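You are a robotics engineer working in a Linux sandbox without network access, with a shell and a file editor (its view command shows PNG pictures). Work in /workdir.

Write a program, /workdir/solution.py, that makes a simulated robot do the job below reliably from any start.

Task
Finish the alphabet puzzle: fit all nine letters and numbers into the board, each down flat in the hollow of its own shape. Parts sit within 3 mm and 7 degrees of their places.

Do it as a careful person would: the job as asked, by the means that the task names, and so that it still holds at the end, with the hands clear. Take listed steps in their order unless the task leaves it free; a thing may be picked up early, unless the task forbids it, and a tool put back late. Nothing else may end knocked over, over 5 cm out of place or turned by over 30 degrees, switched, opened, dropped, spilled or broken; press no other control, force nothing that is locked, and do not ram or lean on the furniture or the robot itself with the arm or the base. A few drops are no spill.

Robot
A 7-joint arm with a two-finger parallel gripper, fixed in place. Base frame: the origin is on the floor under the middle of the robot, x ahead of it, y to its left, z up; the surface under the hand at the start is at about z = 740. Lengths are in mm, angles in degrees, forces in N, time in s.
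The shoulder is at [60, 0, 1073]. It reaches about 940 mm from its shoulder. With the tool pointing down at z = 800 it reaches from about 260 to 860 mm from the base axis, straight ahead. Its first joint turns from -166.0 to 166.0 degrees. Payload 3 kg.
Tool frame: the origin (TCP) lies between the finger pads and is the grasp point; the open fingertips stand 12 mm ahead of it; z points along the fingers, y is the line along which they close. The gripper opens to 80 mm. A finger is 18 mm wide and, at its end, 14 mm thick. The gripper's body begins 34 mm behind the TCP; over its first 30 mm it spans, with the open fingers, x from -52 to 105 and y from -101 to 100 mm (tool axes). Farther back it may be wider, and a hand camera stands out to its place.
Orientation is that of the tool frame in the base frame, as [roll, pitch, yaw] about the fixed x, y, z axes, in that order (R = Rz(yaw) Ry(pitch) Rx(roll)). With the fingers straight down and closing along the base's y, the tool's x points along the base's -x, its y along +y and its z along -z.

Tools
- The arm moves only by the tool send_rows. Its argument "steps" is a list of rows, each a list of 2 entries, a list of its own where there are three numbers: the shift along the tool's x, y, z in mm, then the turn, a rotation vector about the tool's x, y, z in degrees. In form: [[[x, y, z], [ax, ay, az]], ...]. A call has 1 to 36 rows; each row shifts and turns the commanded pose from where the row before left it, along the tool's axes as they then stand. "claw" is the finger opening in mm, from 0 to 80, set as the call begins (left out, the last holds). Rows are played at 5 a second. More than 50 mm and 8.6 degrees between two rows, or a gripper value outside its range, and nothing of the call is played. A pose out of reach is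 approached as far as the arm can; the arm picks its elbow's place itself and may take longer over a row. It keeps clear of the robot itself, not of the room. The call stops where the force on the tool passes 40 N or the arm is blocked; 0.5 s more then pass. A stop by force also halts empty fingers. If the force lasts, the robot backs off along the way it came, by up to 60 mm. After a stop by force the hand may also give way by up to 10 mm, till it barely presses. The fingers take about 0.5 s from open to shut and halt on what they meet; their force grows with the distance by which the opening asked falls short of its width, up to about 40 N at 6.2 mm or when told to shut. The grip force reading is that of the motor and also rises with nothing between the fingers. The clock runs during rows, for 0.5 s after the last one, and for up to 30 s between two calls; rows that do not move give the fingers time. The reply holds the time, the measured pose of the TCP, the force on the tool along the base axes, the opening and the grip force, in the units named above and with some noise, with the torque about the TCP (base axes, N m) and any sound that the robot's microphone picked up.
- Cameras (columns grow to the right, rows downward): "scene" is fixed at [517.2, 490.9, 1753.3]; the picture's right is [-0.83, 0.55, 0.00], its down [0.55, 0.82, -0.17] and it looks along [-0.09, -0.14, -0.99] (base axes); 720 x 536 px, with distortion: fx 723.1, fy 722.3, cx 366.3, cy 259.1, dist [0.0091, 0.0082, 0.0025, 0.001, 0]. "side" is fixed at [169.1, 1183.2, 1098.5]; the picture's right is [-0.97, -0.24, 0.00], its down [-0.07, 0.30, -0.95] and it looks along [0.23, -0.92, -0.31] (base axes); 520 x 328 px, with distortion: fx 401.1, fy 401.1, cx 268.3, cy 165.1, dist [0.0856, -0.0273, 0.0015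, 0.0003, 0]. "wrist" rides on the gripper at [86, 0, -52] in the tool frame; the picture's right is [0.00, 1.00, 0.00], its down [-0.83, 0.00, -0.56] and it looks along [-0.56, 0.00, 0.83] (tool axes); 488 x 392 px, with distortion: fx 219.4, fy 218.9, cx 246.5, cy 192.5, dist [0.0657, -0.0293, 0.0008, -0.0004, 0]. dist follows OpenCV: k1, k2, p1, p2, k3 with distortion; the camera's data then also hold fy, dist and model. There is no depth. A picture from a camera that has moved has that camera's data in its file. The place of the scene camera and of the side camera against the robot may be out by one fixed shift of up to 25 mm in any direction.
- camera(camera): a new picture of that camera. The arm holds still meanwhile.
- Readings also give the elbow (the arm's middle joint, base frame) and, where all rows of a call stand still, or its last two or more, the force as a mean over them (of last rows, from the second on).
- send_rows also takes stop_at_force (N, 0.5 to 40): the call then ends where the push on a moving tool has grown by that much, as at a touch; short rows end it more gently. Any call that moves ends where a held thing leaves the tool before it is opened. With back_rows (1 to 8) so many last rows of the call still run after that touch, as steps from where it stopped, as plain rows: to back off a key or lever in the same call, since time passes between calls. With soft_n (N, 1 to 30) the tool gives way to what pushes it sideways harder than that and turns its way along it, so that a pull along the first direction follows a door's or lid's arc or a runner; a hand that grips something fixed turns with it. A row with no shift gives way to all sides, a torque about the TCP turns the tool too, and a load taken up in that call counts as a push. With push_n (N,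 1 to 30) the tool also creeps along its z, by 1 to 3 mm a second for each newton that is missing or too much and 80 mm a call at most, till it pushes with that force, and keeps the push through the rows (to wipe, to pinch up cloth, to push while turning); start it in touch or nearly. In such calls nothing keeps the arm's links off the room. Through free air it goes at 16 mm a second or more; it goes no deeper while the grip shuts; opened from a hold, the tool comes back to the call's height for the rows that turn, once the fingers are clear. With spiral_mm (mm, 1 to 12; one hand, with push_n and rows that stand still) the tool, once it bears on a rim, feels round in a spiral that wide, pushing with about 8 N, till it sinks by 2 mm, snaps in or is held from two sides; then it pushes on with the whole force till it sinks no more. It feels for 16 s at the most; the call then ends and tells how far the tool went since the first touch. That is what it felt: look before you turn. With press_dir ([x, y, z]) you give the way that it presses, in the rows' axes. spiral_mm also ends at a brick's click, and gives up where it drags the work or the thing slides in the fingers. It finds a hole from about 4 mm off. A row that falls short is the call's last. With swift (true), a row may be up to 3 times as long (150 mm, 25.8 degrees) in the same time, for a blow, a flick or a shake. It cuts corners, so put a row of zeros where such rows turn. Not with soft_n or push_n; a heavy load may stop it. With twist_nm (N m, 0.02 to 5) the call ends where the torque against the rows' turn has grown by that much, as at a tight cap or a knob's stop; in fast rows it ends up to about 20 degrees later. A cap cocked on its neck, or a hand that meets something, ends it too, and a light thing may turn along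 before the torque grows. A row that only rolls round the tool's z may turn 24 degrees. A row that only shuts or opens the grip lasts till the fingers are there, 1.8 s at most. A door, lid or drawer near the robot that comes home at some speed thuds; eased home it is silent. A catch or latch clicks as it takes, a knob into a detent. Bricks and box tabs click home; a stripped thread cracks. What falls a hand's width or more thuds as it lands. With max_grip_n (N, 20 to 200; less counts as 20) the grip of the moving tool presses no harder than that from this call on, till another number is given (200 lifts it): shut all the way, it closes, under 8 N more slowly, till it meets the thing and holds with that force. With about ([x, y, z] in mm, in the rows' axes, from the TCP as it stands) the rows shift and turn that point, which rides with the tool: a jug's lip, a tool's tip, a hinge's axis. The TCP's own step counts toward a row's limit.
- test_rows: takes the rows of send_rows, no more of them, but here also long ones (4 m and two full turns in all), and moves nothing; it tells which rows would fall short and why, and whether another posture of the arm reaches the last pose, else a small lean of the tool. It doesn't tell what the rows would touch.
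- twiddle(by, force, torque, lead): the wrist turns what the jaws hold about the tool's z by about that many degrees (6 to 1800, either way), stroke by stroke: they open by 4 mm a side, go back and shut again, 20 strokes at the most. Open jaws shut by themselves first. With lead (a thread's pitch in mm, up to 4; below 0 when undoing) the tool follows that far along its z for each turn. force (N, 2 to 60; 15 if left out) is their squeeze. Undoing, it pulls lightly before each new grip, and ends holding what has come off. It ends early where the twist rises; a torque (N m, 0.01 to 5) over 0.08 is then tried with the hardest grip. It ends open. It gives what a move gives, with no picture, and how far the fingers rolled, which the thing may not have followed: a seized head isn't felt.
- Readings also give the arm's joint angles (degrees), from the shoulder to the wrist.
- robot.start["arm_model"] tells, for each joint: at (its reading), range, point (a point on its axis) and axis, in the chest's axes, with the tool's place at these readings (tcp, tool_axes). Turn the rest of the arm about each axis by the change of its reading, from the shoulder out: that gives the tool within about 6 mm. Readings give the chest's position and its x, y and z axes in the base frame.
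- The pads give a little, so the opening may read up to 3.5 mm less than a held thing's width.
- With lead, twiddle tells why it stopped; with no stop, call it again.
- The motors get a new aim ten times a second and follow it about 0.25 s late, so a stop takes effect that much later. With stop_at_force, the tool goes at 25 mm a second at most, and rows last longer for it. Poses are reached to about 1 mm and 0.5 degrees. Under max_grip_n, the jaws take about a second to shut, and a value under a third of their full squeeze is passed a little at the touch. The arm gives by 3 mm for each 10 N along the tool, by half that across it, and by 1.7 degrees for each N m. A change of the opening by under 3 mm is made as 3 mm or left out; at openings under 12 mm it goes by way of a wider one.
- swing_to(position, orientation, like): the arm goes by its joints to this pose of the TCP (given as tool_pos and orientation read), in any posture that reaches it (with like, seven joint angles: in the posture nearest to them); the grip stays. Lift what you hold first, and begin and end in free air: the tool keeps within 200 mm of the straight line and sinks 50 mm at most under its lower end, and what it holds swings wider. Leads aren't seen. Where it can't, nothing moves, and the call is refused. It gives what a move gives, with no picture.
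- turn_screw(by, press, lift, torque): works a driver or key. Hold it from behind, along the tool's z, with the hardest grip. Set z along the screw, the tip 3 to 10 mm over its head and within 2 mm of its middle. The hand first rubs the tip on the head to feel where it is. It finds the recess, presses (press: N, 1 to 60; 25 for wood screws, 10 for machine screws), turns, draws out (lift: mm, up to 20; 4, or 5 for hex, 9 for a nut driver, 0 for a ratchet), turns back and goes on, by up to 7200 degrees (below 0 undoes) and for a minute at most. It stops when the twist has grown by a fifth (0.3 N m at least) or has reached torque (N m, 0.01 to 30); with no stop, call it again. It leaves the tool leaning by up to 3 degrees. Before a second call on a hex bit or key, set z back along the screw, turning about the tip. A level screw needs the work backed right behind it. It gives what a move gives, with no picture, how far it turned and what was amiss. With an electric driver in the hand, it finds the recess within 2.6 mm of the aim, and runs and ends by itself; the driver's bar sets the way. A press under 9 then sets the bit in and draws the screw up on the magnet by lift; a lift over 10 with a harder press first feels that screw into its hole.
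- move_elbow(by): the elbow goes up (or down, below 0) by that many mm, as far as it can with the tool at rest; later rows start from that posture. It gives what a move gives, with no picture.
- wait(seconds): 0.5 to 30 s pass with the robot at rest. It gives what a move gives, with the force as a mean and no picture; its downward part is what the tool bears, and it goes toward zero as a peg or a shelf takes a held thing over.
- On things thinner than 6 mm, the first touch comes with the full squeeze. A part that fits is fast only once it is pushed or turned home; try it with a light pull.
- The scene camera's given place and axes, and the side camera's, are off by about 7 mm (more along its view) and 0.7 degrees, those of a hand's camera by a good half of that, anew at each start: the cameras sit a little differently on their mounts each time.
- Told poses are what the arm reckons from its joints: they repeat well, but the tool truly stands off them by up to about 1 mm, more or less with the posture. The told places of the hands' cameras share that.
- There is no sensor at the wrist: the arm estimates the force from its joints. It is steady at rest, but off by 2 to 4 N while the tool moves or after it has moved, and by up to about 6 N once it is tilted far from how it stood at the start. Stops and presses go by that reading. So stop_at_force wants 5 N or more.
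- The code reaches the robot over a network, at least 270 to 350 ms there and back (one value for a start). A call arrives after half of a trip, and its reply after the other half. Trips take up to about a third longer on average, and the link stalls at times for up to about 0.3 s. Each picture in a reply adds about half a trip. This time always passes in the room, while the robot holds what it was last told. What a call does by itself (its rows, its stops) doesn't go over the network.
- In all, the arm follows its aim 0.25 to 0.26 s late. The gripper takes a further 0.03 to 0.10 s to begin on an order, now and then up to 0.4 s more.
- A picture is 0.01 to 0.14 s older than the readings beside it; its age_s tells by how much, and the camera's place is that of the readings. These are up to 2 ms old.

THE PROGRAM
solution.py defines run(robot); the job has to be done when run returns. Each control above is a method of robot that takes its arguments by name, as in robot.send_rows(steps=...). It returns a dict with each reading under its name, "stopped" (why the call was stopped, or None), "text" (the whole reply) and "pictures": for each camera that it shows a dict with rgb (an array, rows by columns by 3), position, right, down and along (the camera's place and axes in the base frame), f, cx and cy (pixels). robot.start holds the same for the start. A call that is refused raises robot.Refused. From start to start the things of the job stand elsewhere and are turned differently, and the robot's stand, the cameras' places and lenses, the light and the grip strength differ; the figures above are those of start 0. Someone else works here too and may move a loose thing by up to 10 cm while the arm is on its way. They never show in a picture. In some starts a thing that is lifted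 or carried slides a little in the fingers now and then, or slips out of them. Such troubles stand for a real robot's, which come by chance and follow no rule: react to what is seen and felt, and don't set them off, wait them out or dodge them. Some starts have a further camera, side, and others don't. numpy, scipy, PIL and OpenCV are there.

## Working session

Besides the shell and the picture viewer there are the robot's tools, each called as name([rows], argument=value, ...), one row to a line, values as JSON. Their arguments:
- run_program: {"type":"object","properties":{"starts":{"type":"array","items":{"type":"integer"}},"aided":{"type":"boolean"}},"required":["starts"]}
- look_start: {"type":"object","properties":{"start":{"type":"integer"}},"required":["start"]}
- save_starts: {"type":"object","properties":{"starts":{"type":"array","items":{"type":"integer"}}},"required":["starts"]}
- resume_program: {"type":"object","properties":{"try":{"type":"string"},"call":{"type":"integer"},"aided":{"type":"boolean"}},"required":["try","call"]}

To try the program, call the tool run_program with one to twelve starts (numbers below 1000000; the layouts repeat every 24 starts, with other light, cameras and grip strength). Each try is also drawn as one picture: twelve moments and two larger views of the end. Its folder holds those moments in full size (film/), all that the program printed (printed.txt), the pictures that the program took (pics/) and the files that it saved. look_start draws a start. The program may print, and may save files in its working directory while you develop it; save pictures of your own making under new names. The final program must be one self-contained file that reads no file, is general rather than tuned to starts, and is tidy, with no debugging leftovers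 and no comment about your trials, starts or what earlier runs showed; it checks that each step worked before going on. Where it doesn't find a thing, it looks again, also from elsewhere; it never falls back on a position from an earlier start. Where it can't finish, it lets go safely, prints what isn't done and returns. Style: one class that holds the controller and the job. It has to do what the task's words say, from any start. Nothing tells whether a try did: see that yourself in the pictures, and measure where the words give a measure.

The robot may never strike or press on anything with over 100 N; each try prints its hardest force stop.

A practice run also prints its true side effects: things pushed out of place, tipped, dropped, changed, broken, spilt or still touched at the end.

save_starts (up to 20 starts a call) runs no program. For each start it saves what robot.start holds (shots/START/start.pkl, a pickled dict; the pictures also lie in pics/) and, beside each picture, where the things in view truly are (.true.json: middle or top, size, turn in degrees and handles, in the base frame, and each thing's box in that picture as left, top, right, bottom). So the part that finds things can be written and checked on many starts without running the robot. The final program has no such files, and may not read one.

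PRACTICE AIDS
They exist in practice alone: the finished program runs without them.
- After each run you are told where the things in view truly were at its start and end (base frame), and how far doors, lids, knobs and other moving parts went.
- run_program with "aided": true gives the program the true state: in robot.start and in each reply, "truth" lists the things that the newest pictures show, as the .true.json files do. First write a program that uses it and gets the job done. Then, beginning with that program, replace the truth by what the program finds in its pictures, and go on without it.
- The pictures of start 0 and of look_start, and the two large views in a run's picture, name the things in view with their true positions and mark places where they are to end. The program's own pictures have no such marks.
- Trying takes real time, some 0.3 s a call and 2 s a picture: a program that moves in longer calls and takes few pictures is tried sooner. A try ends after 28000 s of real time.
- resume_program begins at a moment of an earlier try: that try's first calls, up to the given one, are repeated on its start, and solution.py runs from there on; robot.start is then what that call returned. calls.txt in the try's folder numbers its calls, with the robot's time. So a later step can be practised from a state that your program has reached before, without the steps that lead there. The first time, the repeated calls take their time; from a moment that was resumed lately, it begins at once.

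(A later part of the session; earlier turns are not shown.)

run_program(starts=[1008,1009,1010,1011,1012,1013,1014,1015,1016,1017,1018,1019])

```text
start 1008: the program ran to its end; ended at 376 s after 197 calls; force stops 0; side effects: none; picture: runs/017_start1008/film.png
truly, at the start (base frame, mm): puzzle board middle [455.0, 445.0, 747.0], turned -43.0 degrees; pink capital letter middle [672.0, 351.0, 753.0], turned -76.0 degrees; yellow capital letter middle [270.0, 565.0, 753.0], turned -25.0 degrees; green capital letter middle [318.0, 742.0, 753.0], turned 95.0 degrees; red small letter middle [672.0, 211.0, 753.0], turned 24.0 degrees; orange small letter middle [204.0, 631.0, 753.0], turned -95.0 degrees; blue small letter middle [604.0, 272.0, 753.0], turned -151.0 degrees; purple number middle [294.0, 655.0, 753.0], turned 30.0 degrees; blue number middle [742.0, 290.0, 753.0], turned -16.0 degrees; red number middle [383.0, 678.0, 753.0], turned -65.0 degrees; puzzle tray middle [678.0, 288.0, 746.0], turned -41.0 degrees
truly, at the end (base frame, mm): puzzle board middle [456.0, 445.0, 747.0], turned -43.0 degrees; pink capital letter middle [439.0, 555.0, 757.0], turned -42.0 degrees; yellow capital letter middle [503.0, 496.0, 757.0], turned -42.0 degrees; green capital letter middle [566.0, 438.0, 757.0], turned -43.0 degrees; red small letter middle [393.0, 503.0, 757.0], turned -43.0 degrees; orange small letter middle [456.0, 445.0, 757.0], turned -42.0 degrees; blue small letter middle [519.0, 387.0, 757.0], turned -43.0 degrees; purple number middle [347.0, 453.0, 757.0], turned -43.0 degrees; blue number middle [409.0, 394.0, 757.0], turned -43.0 degrees; red number middle [473.0, 336.0, 757.0], turned -42.0 degrees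; puzzle tray middle [293.0, 654.0, 746.0], turned -45.0 degrees; puzzle tray middle [678.0, 288.0, 746.0], turned -41.0 degrees
All nine pieces lie in their hollows.

start 1009: the program ran to its end; ended at 352 s after 187 calls; force stops 0; side effects: none; picture: runs/017_start1009/film.png
truly, at the start (base frame, mm): puzzle board middle [581.0, -11.0, 747.0], turned -85.0 degrees; pink capital letter middle [664.0, -229.0, 753.0], turned -125.0 degrees; yellow capital letter middle [540.0, 209.0, 753.0], turned -70.0 degrees; green capital letter middle [699.0, 300.0, 753.0], turned 50.0 degrees; red small letter middle [558.0, -321.0, 753.0], turned -25.0 degrees; orange small letter middle [540.0, 301.0, 753.0], turned -140.0 degrees; blue small letter middle [559.0, -229.0, 753.0], turned 160.0 degrees; purple number middle [621.0, 255.0, 753.0], turned -15.0 degrees; blue number middle [664.0, -321.0, 753.0], turned -65.0 degrees; red number middle [700.0, 209.0, 753.0], turned -110.0 degrees; puzzle tray middle [620.0, -275.0, 746.0], turned -90.0 degrees
truly, at the end (base frame, mm): puzzle board middle [581.0, -11.0, 747.0], turned -85.0 degrees; pink capital letter middle [642.0, 81.0, 757.0], turned -85.0 degrees; yellow capital letter middle [649.0, -6.0, 757.0], turned -85.0 degrees; green capital letter middle [657.0, -89.0, 757.0], turned -85.0 degrees; red small letter middle [573.0, 74.0, 757.0], turned -85.0 degrees; orange small letter middle [581.0, -10.0, 757.0], turned -85.0 degrees; blue small letter middle [588.0, -96.0, 757.0], turned -85.0 degrees; purple number middle [505.0, 68.0, 757.0], turned -85.0 degrees; blue number middle [512.0, -18.0, 757.0], turned -85.0 degrees; red number middle [519.0, -102.0, 757.0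], turned -85.0 degrees; puzzle tray middle [620.0, -275.0, 746.0], turned -90.0 degrees; puzzle tray middle [620.0, 255.0, 746.0], turned -90.0 degrees
All nine pieces lie in their hollows.

start 1010: the program ran to its end; ended at 380 s after 199 calls; force stops 0; side effects: none; picture: runs/017_start1010/film.png
truly, at the start (base frame, mm): puzzle board middle [434.0, 503.0, 747.0], turned -46.0 degrees; pink capital letter middle [653.0, 399.0, 753.0], turned -74.0 degrees; yellow capital letter middle [238.0, 600.0, 753.0], turned -24.0 degrees; green capital letter middle [283.0, 778.0, 753.0], turned 96.0 degrees; red small letter middle [659.0, 259.0, 753.0], turned 26.0 degrees; orange small letter middle [172.0, 665.0, 753.0], turned -94.0 degrees; blue small letter middle [588.0, 317.0, 753.0], turned -149.0 degrees; purple number middle [261.0, 690.0, 753.0], turned 31.0 degrees; blue number middle [725.0, 342.0, 753.0], turned -14.0 degrees; red number middle [349.0, 715.0, 753.0], turned -64.0 degrees; puzzle tray middle [662.0, 336.0, 746.0], turned -39.0 degrees
truly, at the end (base frame, mm): puzzle board middle [434.0, 503.0, 747.0], turned -46.0 degrees; pink capital letter middle [425.0, 613.0, 757.0], turned -46.0 degrees; yellow capital letter middle [484.0, 550.0, 757.0], turned -46.0 degrees; green capital letter middle [543.0, 490.0, 757.0], turned -46.0 degrees; red small letter middle [374.0, 565.0, 757.0], turned -46.0 degrees; orange small letter middle [434.0, 504.0, 757.0], turned -46.0 degrees; blue small letter middle [493.0, 442.0, 757.0], turned -47.0 degrees; purple number middle [325.0, 517.0, 757.0], turned -46.0 degrees; blue number middle [384.0, 455.0, 757.0], turned -46.0 degrees; red number middle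 [444.0, 393.0, 757.0], turned -47.0 degrees; puzzle tray middle [260.0, 689.0, 746.0], turned -44.0 degrees; puzzle tray middle [662.0, 336.0, 746.0], turned -39.0 degrees
All nine pieces lie in their hollows.

start 1011: the program ran to its end; ended at 446 s after 239 calls; force stops 0; side effects: none; picture: runs/017_start1011/film.png
truly, at the start (base frame, mm): puzzle board middle [451.0, 436.0, 747.0], turned -155.0 degrees; pink capital letter middle [667.0, 343.0, 753.0], turned -80.0 degrees; yellow capital letter middle [270.0, 565.0, 753.0], turned -25.0 degrees; green capital letter middle [318.0, 742.0, 753.0], turned 95.0 degrees; red small letter middle [657.0, 203.0, 753.0], turned 20.0 degrees; orange small letter middle [204.0, 631.0, 753.0], turned -95.0 degrees; blue small letter middle [593.0, 269.0, 753.0], turned -155.0 degrees; purple number middle [294.0, 655.0, 753.0], turned 30.0 degrees; blue number middle [732.0, 278.0, 753.0], turned -20.0 degrees; red number middle [383.0, 678.0, 753.0], turned -65.0 degrees; puzzle tray middle [293.0, 654.0, 746.0], turned -45.0 degrees; puzzle tray middle [668.0, 279.0, 746.0], turned -45.0 degrees
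truly, at the end (base frame, mm): puzzle board middle [451.0, 436.0, 747.0], turned -155.0 degrees; pink capital letter middle [559.0, 411.0, 757.0], turned -155.0 degrees; yellow capital letter middle [480.0, 373.0, 757.0], turned -155.0 degrees; green capital letter middle [404.0, 336.0, 757.0], turned -154.0 degrees; red small letter middle [530.0, 472.0, 757.0], turned -154.0 degrees; orange small letter middle [453.0, 436.0, 757.0], turned -155.0 degrees; blue small letter middle [376.0, 400.0, 757.0], turned -154.0 degrees; purple number middle [499.0, 534.0, 757.0], turned -154.0 degrees; blue number middle [422.0, 498.0, 757.0], turned -155.0 degrees; red number middle [345.0, 461.0, 757.0], turned -155.0 degrees; puzzle tray middle [668.0, 279.0, 746.0], turned -45.0 degrees; puzzle tray middle [293.0, 654.0, 746.0], turned -45.0 degrees
All nine pieces lie in their hollows.

start 1012: the program ran to its end; ended at 400 s after 218 calls; force stops 0; side effects: none; picture: runs/017_start1012/film.png
truly, at the start (base frame, mm): puzzle board middle [640.0, 137.0, 747.0], turned -88.0 degrees; pink capital letter middle [664.0, -76.0, 753.0], turned -126.0 degrees; yellow capital letter middle [534.0, 363.0, 753.0], turned -73.0 degrees; green capital letter middle [698.0, 445.0, 753.0], turned 47.0 degrees; red small letter middle [557.0, -166.0, 753.0], turned -26.0 degrees; orange small letter middle [540.0, 456.0, 753.0], turned -143.0 degrees; blue small letter middle [560.0, -74.0, 753.0], turned 159.0 degrees; purple number middle [618.0, 404.0, 753.0], turned -18.0 degrees; blue number middle [662.0, -169.0, 753.0], turned -66.0 degrees; red number middle [694.0, 354.0, 753.0], turned -113.0 degrees; puzzle tray middle [617.0,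 405.0, 746.0], turned -93.0 degrees
truly, at the end (base frame, mm): puzzle board middle [640.0, 137.0, 747.0], turned -88.0 degrees; pink capital letter middle [705.0, 225.0, 757.0], turned -88.0 degrees; yellow capital letter middle [709.0, 139.0, 757.0], turned -88.0 degrees; green capital letter middle [712.0, 55.0, 757.0], turned -88.0 degrees; red small letter middle [636.0, 222.0, 757.0], turned -88.0 degrees; orange small letter middle [640.0, 137.0, 757.0], turned -88.0 degrees; blue small letter middle [643.0, 52.0, 757.0], turned -88.0 degrees; purple number middle [567.0, 220.0, 757.0], turned -88.0 degrees; blue number middle [570.0, 135.0, 757.0], turned -88.0 degrees; red number middle [573.0, 49.0, 757.0], turned -88.0 degrees; puzzle tray middle [617.0, 405.0, 746.0], turned -93.0 degrees; puzzle tray middle [619.0, -121.0, 746.0], turned -91.0 degrees
Piece A: the arm was stopped (stopped in row 7: the held thing left the tool; the commanded pose is now the measured one)
All nine pieces lie in their hollows.

start 1013: the program ran to its end; ended at 372 s after 189 calls; force stops 0; side effects: none; picture: runs/017_start1013/film.png
truly, at the start (base frame, mm): puzzle board middle [518.0, 508.0, 747.0], turned -40.0 degrees; pink capital letter middle [702.0, 378.0, 753.0], turned -80.0 degrees; yellow capital letter middle [323.0, 617.0, 753.0], turned -24.0 degrees; green capital letter middle [367.0, 795.0, 753.0], turned 96.0 degrees; red small letter middle [693.0, 238.0, 753.0], turned 20.0 degrees; orange small letter middle [256.0, 681.0, 753.0], turned -94.0 degrees; blue small letter middle [629.0, 304.0, 753.0], turned -155.0 degrees; purple number middle [346.0, 707.0, 753.0], turned 31.0 degrees; blue number middle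 [768.0, 313.0, 753.0], turned -20.0 degrees; red number middle [433.0, 733.0, 753.0], turned -64.0 degrees; puzzle tray middle [345.0, 707.0, 746.0], turned -44.0 degrees
truly, at the end (base frame, mm): puzzle board middle [518.0, 508.0, 747.0], turned -40.0 degrees; pink capital letter middle [497.0, 616.0, 757.0], turned -40.0 degrees; yellow capital letter middle [563.0, 561.0, 757.0], turned -40.0 degrees; green capital letter middle [628.0, 506.0, 757.0], turned -40.0 degrees; red small letter middle [452.0, 563.0, 757.0], turned -40.0 degrees; orange small letter middle [518.0, 509.0, 757.0], turned -39.0 degrees; blue small letter middle [584.0, 454.0, 757.0], turned -40.0 degrees; purple number middle [409.0, 510.0, 757.0], turned -40.0 degrees; blue number middle [474.0, 454.0, 757.0], turned -40.0 degrees; red number middle [540.0, 401.0, 757.0], turned -40.0 degrees; puzzle tray middle [345.0, 707.0, 746.0], turned -44.0 degrees; puzzle tray middle [704.0, 315.0, 746.0], turned -45.0 degrees
All nine pieces lie in their hollows.

start 1014: the program ran to its end; ended at 365 s after 192 calls; force stops 0; side effects: none; picture: runs/017_start1014/film.png
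truly, at the start (base frame, mm): puzzle board middle [731.0, -17.0, 747.0], turned -88.0 degrees; pink capital letter middle [775.0, -229.0, 753.0], turned -122.0 degrees; yellow capital letter middle [640.0, 209.0, 753.0], turned -70.0 degrees; green capital letter middle [799.0, 300.0, 753.0], turned 50.0 degrees; red small letter middle [674.0, -326.0, 753.0], turned -22.0 degrees; orange small letter middle [640.0, 302.0, 753.0], turned -140.0 degrees; blue small letter middle [670.0, -234.0, 753.0], turned 163.0 degrees; purple number middle [721.0, 255.0, 753.0], turned -15.0 degrees; blue number middle [779.0, -321.0, 753.0], turned -62.0 degrees; red number middle [800.0, 209.0, 753.0], turned -110.0 degrees; puzzle tray middle [733.0, -277.0, 746.0], turned -87.0 degrees
truly, at the end (base frame, mm): puzzle board middle [731.0, -17.0, 747.0], turned -88.0 degrees; pink capital letter middle [798.0, 70.0, 757.0], turned -89.0 degrees; yellow capital letter middle [800.0, -16.0, 757.0], turned -88.0 degrees; green capital letter middle [803.0, -100.0, 757.0], turned -88.0 degrees; red small letter middle [729.0, 69.0, 757.0], turned -89.0 degrees; orange small letter middle [731.0, -16.0, 757.0], turned -88.0 degrees; blue small letter middle [733.0, -102.0, 757.0], turned -88.0 degrees; purple number middle [660.0, 67.0, 757.0], turned -88.0 degrees; blue number middle [662.0, -19.0, 757.0], turned -88.0 degrees; red number middle [665.0, -105.0, 757.0], turned -88.0 degrees; puzzle tray middle [733.0, -278.0, 746.0], turned -87.0 degrees; puzzle tray middle [720.0, 255.0, 746.0], turned -90.0 degrees
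All nine pieces lie in their hollows.

start 1015: the program ran to its end; ended at 379 s after 191 calls; force stops 1, the hardest at 40 N; side effects: none; picture: runs/017_start1015/film.png
truly, at the start (base frame, mm): puzzle board middle [540.0, 472.0, 747.0], turned -46.0 degrees; pink capital letter middle [755.0, 394.0, 753.0], turned -80.0 degrees; yellow capital letter middle [341.0, 565.0, 753.0], turned -25.0 degrees; green capital letter middle [388.0, 742.0, 753.0], turned 95.0 degrees; red small letter middle [747.0, 254.0, 753.0], turned 20.0 degrees; orange small letter middle [275.0, 631.0, 753.0], turned -95.0 degrees; blue small letter middle [682.0, 319.0, 753.0], turned -155.0 degrees; purple number middle [365.0, 655.0, 753.0], turned 30.0 degrees; blue number middle [821.0, 329.0, 753.0], turned -20.0 degrees; red number middle [453.0, 678.0, 753.0], turned -65.0 degrees; puzzle tray middle [364.0, 654.0, 746.0], turned -45.0 degrees; puzzle tray middle [757.0, 330.0, 746.0], turned -45.0 degrees
truly, at the end (base frame, mm): puzzle board middle [540.0, 472.0, 747.0], turned -46.0 degrees; pink capital letter middle [530.0, 582.0, 757.0], turned -46.0 degrees; yellow capital letter middle [590.0, 520.0, 757.0], turned -46.0 degrees; green capital letter middle [649.0, 459.0, 757.0], turned -46.0 degrees; red small letter middle [480.0, 534.0, 757.0], turned -46.0 degrees; orange small letter middle [540.0, 473.0, 757.0], turned -46.0 degrees; blue small letter middle [598.0, 412.0, 757.0], turned -47.0 degrees; purple number middle [431.0, 486.0, 757.0], turned -46.0 degrees; blue number middle [491.0, 424.0, 757.0], turned -47.0 degrees; red number middle [551.0, 363.0, 757.0], turned -46.0 degrees; puzzle tray middle [364.0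, 654.0, 746.0], turned -45.0 degrees; puzzle tray middle [757.0, 330.0, 746.0], turned -45.0 degrees
All nine pieces lie in their hollows.

start 1016: the program ran to its end; ended at 401 s after 198 calls; force stops 0; side effects: none; picture: runs/017_start1016/film.png
truly, at the start (base frame, mm): puzzle board middle [572.0, 488.0, 747.0], turned -130.0 degrees; pink capital letter middle [730.0, 352.0, 753.0], turned -76.0 degrees; yellow capital letter middle [323.0, 580.0, 753.0], turned -37.0 degrees; green capital letter middle [407.0, 743.0, 753.0], turned 83.0 degrees; red small letter middle [729.0, 212.0, 753.0], turned 24.0 degrees; orange small letter middle [273.0, 658.0, 753.0], turned -107.0 degrees; blue small letter middle [661.0, 273.0, 753.0], turned -151.0 degrees; purple number middle [366.0, 662.0, 753.0], turned 18.0 degrees; blue number middle [799.0, 291.0, 753.0], turned -16.0 degrees; red number middle [457.0, 666.0, 753.0], turned -77.0 degrees; puzzle tray middle [365.0, 662.0, 746.0], turned -57.0 degrees
truly, at the end (base frame, mm): puzzle board middle [572.0, 488.0, 747.0], turned -130.0 degrees; pink capital letter middle [679.0, 509.0, 757.0], turned -131.0 degrees; yellow capital letter middle [623.0, 444.0, 757.0], turned -130.0 degrees; green capital letter middle [569.0, 379.0, 757.0], turned -131.0 degrees; red small letter middle [627.0, 554.0, 757.0], turned -130.0 degrees; orange small letter middle [573.0, 489.0, 757.0], turned -130.0 degrees; blue small letter middle [517.0, 424.0, 757.0], turned -130.0 degrees; purple number middle [574.0, 598.0, 757.0], turned -130.0 degrees; blue number middle [518.0, 533.0, 757.0], turned -130.0 degrees; red number middle [464.0, 468.0, 757.0], turned -130.0 degrees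; puzzle tray middle [735.0, 289.0, 746.0], turned -41.0 degrees; puzzle tray middle [365.0, 662.0, 746.0], turned -57.0 degrees
All nine pieces lie in their hollows.

start 1017: the program ran to its end; ended at 356 s after 186 calls; force stops 0; side effects: none; picture: runs/017_start1017/film.png
truly, at the start (base frame, mm): puzzle board middle [605.0, -7.0, 747.0], turned -88.0 degrees; pink capital letter middle [667.0, -230.0, 753.0], turned -130.0 degrees; yellow capital letter middle [540.0, 209.0, 753.0], turned -70.0 degrees; green capital letter middle [699.0, 300.0, 753.0], turned 50.0 degrees; red small letter middle [554.0, -314.0, 753.0], turned -30.0 degrees; orange small letter middle [540.0, 302.0, 753.0], turned -140.0 degrees; blue small letter middle [563.0, -222.0, 753.0], turned 155.0 degrees; purple number middle [621.0, 255.0, 753.0], turned -15.0 degrees; blue number middle [660.0, -323.0, 753.0], turned -70.0 degrees; red number middle [700.0, 209.0, 753.0], turned -110.0 degrees; puzzle tray middle [619.0, -273.0, 746.0], turned -95.0 degrees
truly, at the end (base frame, mm): puzzle board middle [605.0, -7.0, 747.0], turned -88.0 degrees; pink capital letter middle [672.0, 82.0, 757.0], turned -88.0 degrees; yellow capital letter middle [674.0, -5.0, 757.0], turned -88.0 degrees; green capital letter middle [677.0, -89.0, 757.0], turned -88.0 degrees; red small letter middle [602.0, 78.0, 757.0], turned -88.0 degrees; orange small letter middle [605.0, -7.0, 757.0], turned -88.0 degrees; blue small letter middle [608.0, -92.0, 757.0], turned -88.0 degrees; purple number middle [533.0, 75.0, 757.0], turned -88.0 degrees; blue number middle [536.0, -10.0, 757.0], turned -88.0 degrees; red number middle [539.0, -96.0, 757.0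], turned -88.0 degrees; puzzle tray middle [619.0, -273.0, 746.0], turned -95.0 degrees; puzzle tray middle [620.0, 255.0, 746.0], turned -90.0 degrees
All nine pieces lie in their hollows.

start 1018: the program ran to its end; ended at 489 s after 250 calls; force stops 0; side effects: none; picture: runs/017_start1018/film.png
truly, at the start (base frame, mm): puzzle board middle [408.0, 534.0, 747.0], turned -48.0 degrees; pink capital letter middle [601.0, 418.0, 753.0], turned -79.0 degrees; yellow capital letter middle [184.0, 660.0, 753.0], turned -35.0 degrees; green capital letter middle [262.0, 826.0, 753.0], turned 85.0 degrees; red small letter middle [594.0, 278.0, 753.0], turned 21.0 degrees; orange small letter middle [131.0, 736.0, 753.0], turned -105.0 degrees; blue small letter middle [529.0, 343.0, 753.0], turned -154.0 degrees; purple number middle [224.0, 744.0, 753.0], turned 20.0 degrees; blue number middle [668.0, 354.0, 753.0], turned -19.0 degrees; red number middle [315.0, 752.0, 753.0], turned -75.0 degrees; puzzle tray middle [223.0, 744.0, 746.0], turned -55.0 degrees
truly, at the end (base frame, mm): puzzle board middle [356.0, 479.0, 747.0], turned -46.0 degrees; pink capital letter middle [347.0, 589.0, 757.0], turned -46.0 degrees; yellow capital letter middle [407.0, 527.0, 757.0], turned -46.0 degrees; green capital letter middle [465.0, 465.0, 757.0], turned -47.0 degrees; red small letter middle [297.0, 540.0, 757.0], turned -46.0 degrees; orange small letter middle [356.0, 480.0, 757.0], turned -46.0 degrees; blue small letter middle [415.0, 417.0, 757.0], turned -45.0 degrees; purple number middle [248.0, 493.0, 757.0], turned -47.0 degrees; blue number middle [306.0, 430.0, 757.0], turned -47.0 degrees; red number middle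 [366.0, 369.0, 757.0], turned -46.0 degrees; puzzle tray middle [223.0, 744.0, 746.0], turned -55.0 degrees; puzzle tray middle [604.0, 355.0, 746.0], turned -44.0 degrees
Piece a: the arm was stopped (stopped in row 21: the held thing left the tool; the commanded pose is now the measured one)
All nine pieces lie in their hollows.

start 1019: the program ran to its end; ended at 396 s after 206 calls; force stops 0; side effects: none; picture: runs/017_start1019/film.png
truly, at the start (base frame, mm): puzzle board middle [397.0, 594.0, 747.0], turned -46.0 degrees; pink capital letter middle [563.0, 462.0, 753.0], turned -81.0 degrees; yellow capital letter middle [164.0, 671.0, 753.0], turned -25.0 degrees; green capital letter middle [212.0, 848.0, 753.0], turned 95.0 degrees; red small letter middle [551.0, 322.0, 753.0], turned 19.0 degrees; orange small letter middle [98.0, 737.0, 753.0], turned -95.0 degrees; blue small letter middle [488.0, 389.0, 753.0], turned -156.0 degrees; purple number middle [188.0, 761.0, 753.0], turned 30.0 degrees; blue number middle [627.0, 395.0, 753.0], turned -21.0 degrees; red number middle [277.0, 784.0, 753.0], turned -65.0 degrees; puzzle tray middle [563.0, 398.0, 746.0], turned -46.0 degrees
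truly, at the end (base frame, mm): puzzle board middle [397.0, 594.0, 747.0], turned -46.0 degrees; pink capital letter middle [388.0, 704.0, 757.0], turned -47.0 degrees; yellow capital letter middle [447.0, 641.0, 757.0], turned -46.0 degrees; green capital letter middle [507.0, 581.0, 757.0], turned -48.0 degrees; red small letter middle [338.0, 656.0, 757.0], turned -46.0 degrees; orange small letter middle [398.0, 595.0, 757.0], turned -46.0 degrees; blue small letter middle [456.0, 533.0, 757.0], turned -46.0 degrees; purple number middle [288.0, 608.0, 757.0], turned -47.0 degrees; blue number middle [347.0, 546.0, 757.0], turned -46.0 degrees; red number middle [407.0, 485.0, 757.0], turned -46.0 degrees; puzzle tray middle [187.0, 760.0, 746.0], turned -45.0 degrees; puzzle tray middle [563.0, 398.0, 746.0], turned -46.0 degrees
All nine pieces lie in their hollows.
```

View /workdir/runs/017_start1018/film.png

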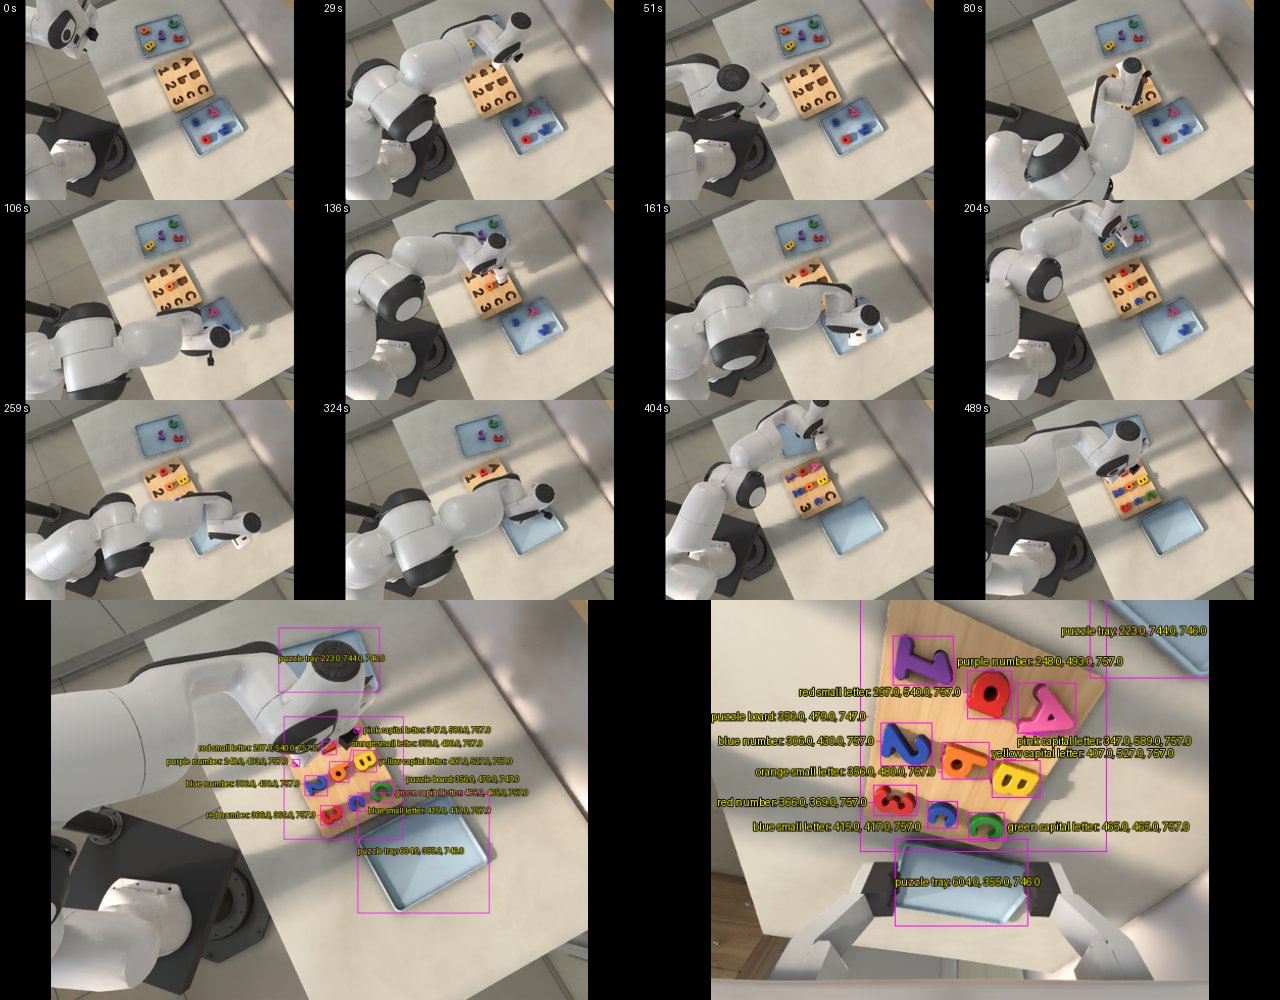

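```bash
cd /workdir/runs/017_start1018; ls; ls film | head -30; cat printed.txt; sed -n 5,10p ../017_start1015/calls.txt | cut -c1-260
```

```text
calls.txt
film
film.png
pics
printed.txt
solution.py
00_0s.png
01_29s.png
02_51s.png
03_80s.png
04_106s.png
05_136s.png
06_161s.png
07_204s.png
08_259s.png
09_324s.png
10_404s.png
11_489s.png
Piece a: the arm was stopped (stopped in row 21: the held thing left the tool; the commanded pose is now the measured one)
All nine pieces lie in their hollows.
5 10.6 s send_rows
6 13.2 s send_rows
7 19.6 s send_rows
8 21.9 s send_rows
9 24.1 s send_rows
10 28.0 s send_rows
```

run_program(starts=[1020,1021,1022,1023,1024,1025,1026,1027,1028,1029,1030,1031])

```text
start 1020: the program ran to its end; ended at 365 s after 198 calls; force stops 0; side effects: none; picture: runs/018_start1020/film.png
truly, at the start (base frame, mm): puzzle board middle [625.0, -7.0, 747.0], turned -86.0 degrees; pink capital letter middle [680.0, -227.0, 753.0], turned -126.0 degrees; yellow capital letter middle [540.0, 209.0, 753.0], turned -70.0 degrees; green capital letter middle [699.0, 300.0, 753.0], turned 50.0 degrees; red small letter middle [572.0, -316.0, 753.0], turned -26.0 degrees; orange small letter middle [540.0, 301.0, 753.0], turned -140.0 degrees; blue small letter middle [575.0, -225.0, 753.0], turned 159.0 degrees; purple number middle [621.0, 255.0, 753.0], turned -15.0 degrees; blue number middle [678.0, -319.0, 753.0], turned -66.0 degrees; red number middle [700.0, 209.0, 753.0], turned -110.0 degrees; puzzle tray middle [635.0, -272.0, 746.0], turned -91.0 degrees
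truly, at the end (base frame, mm): puzzle board middle [625.0, -7.0, 747.0], turned -86.0 degrees; pink capital letter middle [688.0, 83.0, 757.0], turned -86.0 degrees; yellow capital letter middle [693.0, -4.0, 757.0], turned -86.0 degrees; green capital letter middle [699.0, -87.0, 757.0], turned -87.0 degrees; red small letter middle [618.0, 78.0, 757.0], turned -86.0 degrees; orange small letter middle [625.0, -7.0, 757.0], turned -86.0 degrees; blue small letter middle [630.0, -92.0, 757.0], turned -86.0 degrees; purple number middle [550.0, 73.0, 757.0], turned -86.0 degrees; blue number middle [555.0, -12.0, 757.0], turned -86.0 degrees; red number middle [561.0, -98.0, 757.0], turned -86.0 degrees; puzzle tray middle [635.0, -272.0, 746.0], turned -91.0 degrees; puzzle tray middle [620.0, 255.0, 746.0], turned -90.0 degrees
All nine pieces lie in their hollows.

start 1021: the program ran to its end; ended at 383 s after 196 calls; force stops 0; side effects: none; picture: runs/018_start1021/film.png
truly, at the start (base frame, mm): puzzle board middle [434.0, 484.0, 747.0], turned -121.0 degrees; pink capital letter middle [631.0, 378.0, 753.0], turned -80.0 degrees; yellow capital letter middle [234.0, 600.0, 753.0], turned -25.0 degrees; green capital letter middle [282.0, 777.0, 753.0], turned 95.0 degrees; red small letter middle [622.0, 238.0, 753.0], turned 20.0 degrees; orange small letter middle [169.0, 666.0, 753.0], turned -95.0 degrees; blue small letter middle [558.0, 304.0, 753.0], turned -155.0 degrees; purple number middle [259.0, 690.0, 753.0], turned 30.0 degrees; blue number middle [697.0, 313.0, 753.0], turned -20.0 degrees; red number middle [347.0, 714.0, 753.0], turned -65.0 degrees; puzzle tray middle [633.0, 315.0, 746.0], turned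 -45.0 degrees
truly, at the end (base frame, mm): puzzle board middle [434.0, 484.0, 747.0], turned -121.0 degrees; pink capital letter middle [537.0, 524.0, 757.0], turned -121.0 degrees; yellow capital letter middle [493.0, 449.0, 757.0], turned -120.0 degrees; green capital letter middle [450.0, 375.0, 757.0], turned -121.0 degrees; red small letter middle [477.0, 558.0, 757.0], turned -121.0 degrees; orange small letter middle [435.0, 484.0, 757.0], turned -121.0 degrees; blue small letter middle [391.0, 411.0, 757.0], turned -121.0 degrees; purple number middle [418.0, 592.0, 757.0], turned -121.0 degrees; blue number middle [374.0, 519.0, 757.0], turned -120.0 degrees; red number middle [331.0, 444.0, 757.0], turned -121.0 degrees; puzzle tray middle [633.0, 314.0, 746.0], turned -45.0 degrees; puzzle tray middle [258.0, 689.0, 746.0], turned -45.0 degrees
All nine pieces lie in their hollows.

start 1022: the program ran to its end; ended at 365 s after 191 calls; force stops 0; side effects: none; picture: runs/018_start1022/film.png
truly, at the start (base frame, mm): puzzle board middle [613.0, -59.0, 747.0], turned -83.0 degrees; pink capital letter middle [671.0, -280.0, 753.0], turned -124.0 degrees; yellow capital letter middle [540.0, 159.0, 753.0], turned -70.0 degrees; green capital letter middle [699.0, 250.0, 753.0], turned 50.0 degrees; red small letter middle [567.0, -374.0, 753.0], turned -24.0 degrees; orange small letter middle [540.0, 251.0, 753.0], turned -140.0 degrees; blue small letter middle [566.0, -283.0, 753.0], turned 161.0 degrees; purple number middle [621.0, 205.0, 753.0], turned -15.0 degrees; blue number middle [673.0, -372.0, 753.0], turned -64.0 degrees; red number middle [700.0, 159.0, 753.0], turned -110.0 degrees; puzzle tray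 middle [620.0, 205.0, 746.0], turned -90.0 degrees
truly, at the end (base frame, mm): puzzle board middle [613.0, -59.0, 747.0], turned -83.0 degrees; pink capital letter middle [671.0, 34.0, 757.0], turned -83.0 degrees; yellow capital letter middle [681.0, -52.0, 757.0], turned -83.0 degrees; green capital letter middle [692.0, -135.0, 757.0], turned -84.0 degrees; red small letter middle [603.0, 26.0, 757.0], turned -84.0 degrees; orange small letter middle [613.0, -58.0, 757.0], turned -84.0 degrees; blue small letter middle [623.0, -144.0, 757.0], turned -84.0 degrees; purple number middle [535.0, 18.0, 757.0], turned -83.0 degrees; blue number middle [544.0, -67.0, 757.0], turned -83.0 degrees; red number middle [554.0, -152.0, 757.0], turned -83.0 degrees; puzzle tray middle [628.0, -327.0, 746.0], turned -89.0 degrees; puzzle tray middle [620.0, 205.0, 746.0], turned -90.0 degrees
All nine pieces lie in their hollows.

start 1023: the program ran to its end; ended at 364 s after 190 calls; force stops 0; side effects: none; picture: runs/018_start1023/film.png
truly, at the start (base frame, mm): puzzle board middle [596.0, -17.0, 747.0], turned 174.0 degrees; pink capital letter middle [677.0, -210.0, 753.0], turned -125.0 degrees; yellow capital letter middle [575.0, 219.0, 753.0], turned -75.0 degrees; green capital letter middle [741.0, 297.0, 753.0], turned 45.0 degrees; red small letter middle [572.0, -302.0, 753.0], turned -25.0 degrees; orange small letter middle [583.0, 312.0, 753.0], turned -145.0 degrees; blue small letter middle [573.0, -210.0, 753.0], turned 160.0 degrees; purple number middle [659.0, 258.0, 753.0], turned -20.0 degrees; blue number middle [677.0, -302.0, 753.0], turned -65.0 degrees; red number middle [734.0, 206.0, 753.0], turned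 -115.0 degrees; puzzle tray middle [633.0, -256.0, 746.0], turned -90.0 degrees
truly, at the end (base frame, mm): puzzle board middle [596.0, -17.0, 747.0], turned 174.0 degrees; pink capital letter middle [673.0, -95.0, 757.0], turned 173.0 degrees; yellow capital letter middle [588.0, -84.0, 757.0], turned 174.0 degrees; green capital letter middle [504.0, -76.0, 757.0], turned 174.0 degrees; red small letter middle [681.0, -26.0, 757.0], turned 174.0 degrees; orange small letter middle [596.0, -17.0, 757.0], turned 174.0 degrees; blue small letter middle [511.0, -7.0, 757.0], turned 174.0 degrees; purple number middle [687.0, 42.0, 757.0], turned 174.0 degrees; blue number middle [603.0, 52.0, 757.0], turned 174.0 degrees; red number middle [518.0, 61.0, 757.0], turned 174.0 degrees; puzzle tray middle [658.0, 259.0, 746.0], turned -95.0 degrees; puzzle tray middle [633.0, -256.0, 746.0], turned -90.0 degrees
All nine pieces lie in their hollows.

start 1024: the program ran to its end; ended at 497 s after 253 calls; force stops 0; side effects: none; picture: runs/018_start1024/film.png
truly, at the start (base frame, mm): puzzle board middle [528.0, 525.0, 747.0], turned 56.0 degrees; pink capital letter middle [677.0, 371.0, 753.0], turned -75.0 degrees; yellow capital letter middle [270.0, 565.0, 753.0], turned -25.0 degrees; green capital letter middle [318.0, 742.0, 753.0], turned 95.0 degrees; red small letter middle [679.0, 231.0, 753.0], turned 25.0 degrees; orange small letter middle [204.0, 631.0, 753.0], turned -95.0 degrees; blue small letter middle [610.0, 291.0, 753.0], turned -150.0 degrees; purple number middle [294.0, 655.0, 753.0], turned 30.0 degrees; blue number middle [748.0, 312.0, 753.0], turned -15.0 degrees; red number middle [383.0, 678.0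, 753.0], turned -65.0 degrees; puzzle tray middle [293.0, 654.0, 746.0], turned -45.0 degrees; puzzle tray middle [684.0, 308.0, 746.0], turned -40.0 degrees
truly, at the end (base frame, mm): puzzle board middle [528.0, 525.0, 747.0], turned 56.0 degrees; pink capital letter middle [424.0, 492.0, 757.0], turned 56.0 degrees; yellow capital letter middle [472.0, 564.0, 757.0], turned 57.0 degrees; green capital letter middle [519.0, 635.0, 757.0], turned 56.0 degrees; red small letter middle [481.0, 454.0, 757.0], turned 56.0 degrees; orange small letter middle [529.0, 525.0, 757.0], turned 56.0 degrees; blue small letter middle [576.0, 595.0, 757.0], turned 56.0 degrees; purple number middle [538.0, 416.0, 757.0], turned 56.0 degrees; blue number middle [587.0, 487.0, 757.0], turned 56.0 degrees; red number middle [634.0, 559.0, 757.0], turned 56.0 degrees; puzzle tray middle [293.0, 654.0, 746.0], turned -45.0 degrees; puzzle tray middle [684.0, 308.0, 746.0], turned -40.0 degrees
All nine pieces lie in their hollows.

start 1025: the program ran to its end; ended at 409 s after 211 calls; force stops 1, the hardest at 40 N; side effects: none; picture: runs/018_start1025/film.png
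truly, at the start (base frame, mm): puzzle board middle [534.0, 468.0, 747.0], turned -45.0 degrees; pink capital letter middle [760.0, 382.0, 753.0], turned -85.0 degrees; yellow capital letter middle [341.0, 565.0, 753.0], turned -25.0 degrees; green capital letter middle [388.0, 742.0, 753.0], turned 95.0 degrees; red small letter middle [738.0, 244.0, 753.0], turned 15.0 degrees; orange small letter middle [275.0, 631.0, 753.0], turned -95.0 degrees; blue small letter middle [680.0, 315.0, 753.0], turned -160.0 degrees; purple number middle [365.0, 655.0, 753.0], turned 30.0 degrees; blue number middle [819.0, 312.0, 753.0], turned -25.0 degrees; red number middle [453.0, 678.0, 753.0], turned -65.0 degrees; puzzle tray middle [364.0, 654.0, 746.0], turned -45.0 degrees
truly, at the end (base frame, mm): puzzle board middle [534.0, 468.0, 747.0], turned -45.0 degrees; pink capital letter middle [522.0, 577.0, 757.0], turned -45.0 degrees; yellow capital letter middle [583.0, 517.0, 757.0], turned -45.0 degrees; green capital letter middle [643.0, 457.0, 757.0], turned -46.0 degrees; red small letter middle [474.0, 529.0, 757.0], turned -45.0 degrees; orange small letter middle [534.0, 469.0, 757.0], turned -45.0 degrees; blue small letter middle [594.0, 408.0, 757.0], turned -45.0 degrees; purple number middle [425.0, 481.0, 757.0], turned -45.0 degrees; blue number middle [485.0, 419.0, 757.0], turned -45.0 degrees; red number middle [546.0, 359.0, 757.0], turned -44.0 degrees; puzzle tray middle [364.0, 654.0, 746.0], turned -45.0 degrees; puzzle tray middle [756.0, 319.0, 746.0], turned -50.0 degrees
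Piece B: the arm was stopped (stopped in row 5: the held thing left the tool; the commanded pose is now the measured one)
Piece 3: the arm was stopped (stopped in row 5: the held thing left the tool; the commanded pose is now the measured one)
All nine pieces lie in their hollows.

start 1026: the program ran to its end; ended at 374 s after 197 calls; force stops 0; side effects: none; picture: runs/018_start1026/film.png
truly, at the start (base frame, mm): puzzle board middle [576.0, 48.0, 747.0], turned -93.0 degrees; pink capital letter middle [662.0, -169.0, 753.0], turned -123.0 degrees; yellow capital letter middle [540.0, 259.0, 753.0], turned -70.0 degrees; green capital letter middle [699.0, 350.0, 753.0], turned 50.0 degrees; red small letter middle [560.0, -266.0, 753.0], turned -23.0 degrees; orange small letter middle [540.0, 351.0, 753.0], turned -140.0 degrees; blue small letter middle [557.0, -174.0, 753.0], turned 162.0 degrees; purple number middle [621.0, 305.0, 753.0], turned -15.0 degrees; blue number middle [666.0, -261.0, 753.0], turned -63.0 degrees; red number middle [700.0, 259.0, 753.0], turned -110.0 degrees; puzzle tray middle [620.0, 305.0, 746.0], turned -90.0 degrees; puzzle tray middle [620.0, -217.0, 746.0], turned -88.0 degrees
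truly, at the end (base frame, mm): puzzle board middle [576.0, 48.0, 747.0], turned -93.0 degrees; pink capital letter middle [649.0, 130.0, 757.0], turned -93.0 degrees; yellow capital letter middle [644.0, 44.0, 757.0], turned -93.0 degrees; green capital letter middle [640.0, -40.0, 757.0], turned -93.0 degrees; red small letter middle [580.0, 134.0, 757.0], turned -93.0 degrees; orange small letter middle [577.0, 49.0, 757.0], turned -93.0 degrees; blue small letter middle [571.0, -37.0, 757.0], turned -92.0 degrees; purple number middle [511.0, 137.0, 757.0], turned -93.0 degrees; blue number middle [506.0, 51.0, 757.0], turned -93.0 degrees; red number middle [503.0, -34.0, 757.0], turned -93.0 degrees; puzzle tray middle [620.0, -217.0, 746.0], turned -88.0 degrees; puzzle tray middle [619.0, 305.0, 746.0], turned -90.0 degrees
Piece 3: the arm was stopped (stopped in row 5: the held thing left the tool; the commanded pose is now the measured one)
All nine pieces lie in their hollows.

start 1027: the program ran to its end; ended at 346 s after 186 calls; force stops 0; side effects: none; picture: runs/018_start1027/film.png
truly, at the start (base frame, mm): puzzle board middle [486.0, 548.0, 747.0], turned -44.0 degrees; pink capital letter middle [659.0, 416.0, 753.0], turned -80.0 degrees; yellow capital letter middle [270.0, 635.0, 753.0], turned -25.0 degrees; green capital letter middle [318.0, 813.0, 753.0], turned 95.0 degrees; red small letter middle [649.0, 277.0, 753.0], turned 20.0 degrees; orange small letter middle [204.0, 701.0, 753.0], turned -95.0 degrees; blue small letter middle [585.0, 343.0, 753.0], turned -155.0 degrees; purple number middle [294.0, 725.0, 753.0], turned 30.0 degrees; blue number middle [724.0, 351.0, 753.0], turned -20.0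 degrees; red number middle [383.0, 749.0, 753.0], turned -65.0 degrees; puzzle tray middle [660.0, 353.0, 746.0], turned -45.0 degrees
truly, at the end (base frame, mm): puzzle board middle [486.0, 548.0, 747.0], turned -44.0 degrees; pink capital letter middle [472.0, 657.0, 757.0], turned -45.0 degrees; yellow capital letter middle [534.0, 596.0, 757.0], turned -44.0 degrees; green capital letter middle [595.0, 538.0, 757.0], turned -44.0 degrees; red small letter middle [425.0, 608.0, 757.0], turned -44.0 degrees; orange small letter middle [486.0, 549.0, 757.0], turned -44.0 degrees; blue small letter middle [547.0, 489.0, 757.0], turned -45.0 degrees; purple number middle [377.0, 558.0, 757.0], turned -45.0 degrees; blue number middle [438.0, 499.0, 757.0], turned -44.0 degrees; red number middle [499.0, 439.0, 757.0], turned -44.0 degrees; puzzle tray middle [293.0, 725.0, 746.0], turned -45.0 degrees; puzzle tray middle [660.0, 353.0, 746.0], turned -45.0 degrees
All nine pieces lie in their hollows.

start 1028: the program ran to its end; ended at 436 s after 229 calls; force stops 0; side effects: none; picture: runs/018_start1028/film.png
truly, at the start (base frame, mm): puzzle board middle [592.0, 149.0, 747.0], turned -6.0 degrees; pink capital letter middle [714.0, -72.0, 753.0], turned -126.0 degrees; yellow capital letter middle [581.0, 373.0, 753.0], turned -74.0 degrees; green capital letter middle [747.0, 453.0, 753.0], turned 46.0 degrees; red small letter middle [607.0, -162.0, 753.0], turned -26.0 degrees; orange small letter middle [588.0, 466.0, 753.0], turned -144.0 degrees; blue small letter middle [609.0, -70.0, 753.0], turned 159.0 degrees; purple number middle [665.0, 413.0, 753.0], turned -19.0 degrees; blue number middle [712.0, -164.0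, 753.0], turned -66.0 degrees; red number middle [741.0, 362.0, 753.0], turned -114.0 degrees; puzzle tray middle [669.0, -117.0, 746.0], turned -91.0 degrees
truly, at the end (base frame, mm): puzzle board middle [592.0, 148.0, 747.0], turned -6.0 degrees; pink capital letter middle [514.0, 225.0, 757.0], turned -6.0 degrees; yellow capital letter middle [600.0, 216.0, 757.0], turned -5.0 degrees; green capital letter middle [684.0, 208.0, 757.0], turned -6.0 degrees; red small letter middle [507.0, 156.0, 757.0], turned -6.0 degrees; orange small letter middle [592.0, 147.0, 757.0], turned -6.0 degrees; blue small letter middle [677.0, 139.0, 757.0], turned -6.0 degrees; purple number middle [500.0, 87.0, 757.0], turned -6.0 degrees; blue number middle [585.0, 78.0, 757.0], turned -5.0 degrees; red number middle [671.0, 70.0, 757.0], turned -6.0 degrees; puzzle tray middle [664.0, 413.0, 746.0], turned -94.0 degrees; puzzle tray middle [669.0, -117.0, 746.0], turned -91.0 degrees
All nine pieces lie in their hollows.

start 1029: the program ran to its end; ended at 390 s after 192 calls; force stops 0; side effects: none; picture: runs/018_start1029/film.png
truly, at the start (base frame, mm): puzzle board middle [430.0, 499.0, 747.0], turned -141.0 degrees; pink capital letter middle [622.0, 382.0, 753.0], turned -76.0 degrees; yellow capital letter middle [222.0, 607.0, 753.0], turned -32.0 degrees; green capital letter middle [292.0, 777.0, 753.0], turned 88.0 degrees; red small letter middle [621.0, 241.0, 753.0], turned 24.0 degrees; orange small letter middle [166.0, 681.0, 753.0], turned -102.0 degrees; blue small letter middle [553.0, 303.0, 753.0], turned -151.0 degrees; purple number middle [258.0, 693.0, 753.0], turned 23.0 degrees; blue number middle [691.0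, 321.0, 753.0], turned -16.0 degrees; red number middle [348.0, 706.0, 753.0], turned -72.0 degrees; puzzle tray middle [627.0, 318.0, 746.0], turned -41.0 degrees
truly, at the end (base frame, mm): puzzle board middle [431.0, 499.0, 747.0], turned -141.0 degrees; pink capital letter middle [541.0, 500.0, 757.0], turned -142.0 degrees; yellow capital letter middle [473.0, 444.0, 757.0], turned -141.0 degrees; green capital letter middle [408.0, 392.0, 757.0], turned -141.0 degrees; red small letter middle [498.0, 552.0, 757.0], turned -141.0 degrees; orange small letter middle [431.0, 499.0, 757.0], turned -141.0 degrees; blue small letter middle [364.0, 446.0, 757.0], turned -141.0 degrees; purple number middle [455.0, 606.0, 757.0], turned -141.0 degrees; blue number middle [387.0, 553.0, 757.0], turned -141.0 degrees; red number middle [320.0, 499.0, 757.0], turned -141.0 degrees; puzzle tray middle [257.0, 693.0, 746.0], turned -52.0 degrees; puzzle tray middle [627.0, 318.0, 746.0], turned -41.0 degrees
Piece b: the arm was stopped (stopped in row 6: the held thing left the tool; the commanded pose is now the measured one)
All nine pieces lie in their hollows.

start 1030: the program ran to its end; ended at 408 s after 211 calls; force stops 1, the hardest at 50 N; side effects: none; picture: runs/018_start1030/film.png
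truly, at the start (base frame, mm): puzzle board middle [388.0, 583.0, 747.0], turned -121.0 degrees; pink capital letter middle [561.0, 449.0, 753.0], turned -80.0 degrees; yellow capital letter middle [169.0, 676.0, 753.0], turned -25.0 degrees; green capital letter middle [216.0, 854.0, 753.0], turned 95.0 degrees; red small letter middle [551.0, 309.0, 753.0], turned 20.0 degrees; orange small letter middle [103.0, 742.0, 753.0], turned -95.0 degrees; blue small letter middle [487.0, 375.0, 753.0], turned -155.0 degrees; purple number middle [193.0, 766.0, 753.0], turned 30.0 degrees; blue number middle [626.0, 384.0, 753.0], turned -20.0 degrees; red number middle [281.0, 790.0, 753.0], turned -65.0 degrees
truly, at the end (base frame, mm): puzzle board middle [388.0, 582.0, 747.0], turned -121.0 degrees; pink capital letter middle [492.0, 621.0, 757.0], turned -121.0 degrees; yellow capital letter middle [447.0, 547.0, 757.0], turned -121.0 degrees; green capital letter middle [403.0, 473.0, 757.0], turned -121.0 degrees; red small letter middle [432.0, 656.0, 757.0], turned -121.0 degrees; orange small letter middle [389.0, 582.0, 757.0], turned -121.0 degrees; blue small letter middle [344.0, 509.0, 757.0], turned -121.0 degrees; purple number middle [373.0, 690.0, 757.0], turned -121.0 degrees; blue number middle [328.0, 617.0, 757.0], turned -121.0 degrees; red number middle [285.0, 543.0, 757.0], turned -121.0 degrees; puzzle tray middle [562.0, 385.0, 746.0], turned -45.0 degrees; puzzle tray middle [192.0, 766.0, 746.0], turned -45.0 degrees
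Piece 2: the arm was stopped (stopped in row 6: the held thing left the tool; the commanded pose is now the measured one)
All nine pieces lie in their hollows.

start 1031: the program ran to its end; ended at 387 s after 206 calls; force stops 0; side effects: none; picture: runs/018_start1031/film.png
truly, at the start (base frame, mm): puzzle board middle [703.0, 0.0, 747.0], turned 12.0 degrees; pink capital letter middle [675.0, -231.0, 753.0], turned -127.0 degrees; yellow capital letter middle [536.0, 212.0, 753.0], turned -72.0 degrees; green capital letter middle [698.0, 298.0, 753.0], turned 48.0 degrees; red small letter middle [566.0, -319.0, 753.0], turned -27.0 degrees; orange small letter middle [539.0, 305.0, 753.0], turned -142.0 degrees; blue small letter middle [570.0, -228.0, 753.0], turned 158.0 degrees; purple number middle [618.0, 256.0, 753.0], turned -17.0 degrees; blue number middle [671.0, -323.0, 753.0], turned -67.0 degrees; red number middle [696.0, 207.0, 753.0], turned -112.0 degrees; puzzle tray middle [617.0, 256.0, 746.0], turned -92.0 degrees
truly, at the end (base frame, mm): puzzle board middle [703.0, 0.0, 747.0], turned 12.0 degrees; pink capital letter middle [606.0, 49.0, 757.0], turned 11.0 degrees; yellow capital letter middle [690.0, 68.0, 757.0], turned 12.0 degrees; green capital letter middle [772.0, 84.0, 757.0], turned 12.0 degrees; red small letter middle [620.0, -18.0, 757.0], turned 11.0 degrees; orange small letter middle [703.0, -1.0, 757.0], turned 10.0 degrees; blue small letter middle [786.0, 17.0, 757.0], turned 12.0 degrees; purple number middle [635.0, -86.0, 757.0], turned 12.0 degrees; blue number middle [718.0, -67.0, 757.0], turned 12.0 degrees; red number middle [802.0, -50.0, 757.0], turned 13.0 degrees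; puzzle tray middle [617.0, 256.0, 746.0], turned -92.0 degrees; puzzle tray middle [629.0, -275.0, 746.0], turned -92.0 degrees
All nine pieces lie in their hollows.
```

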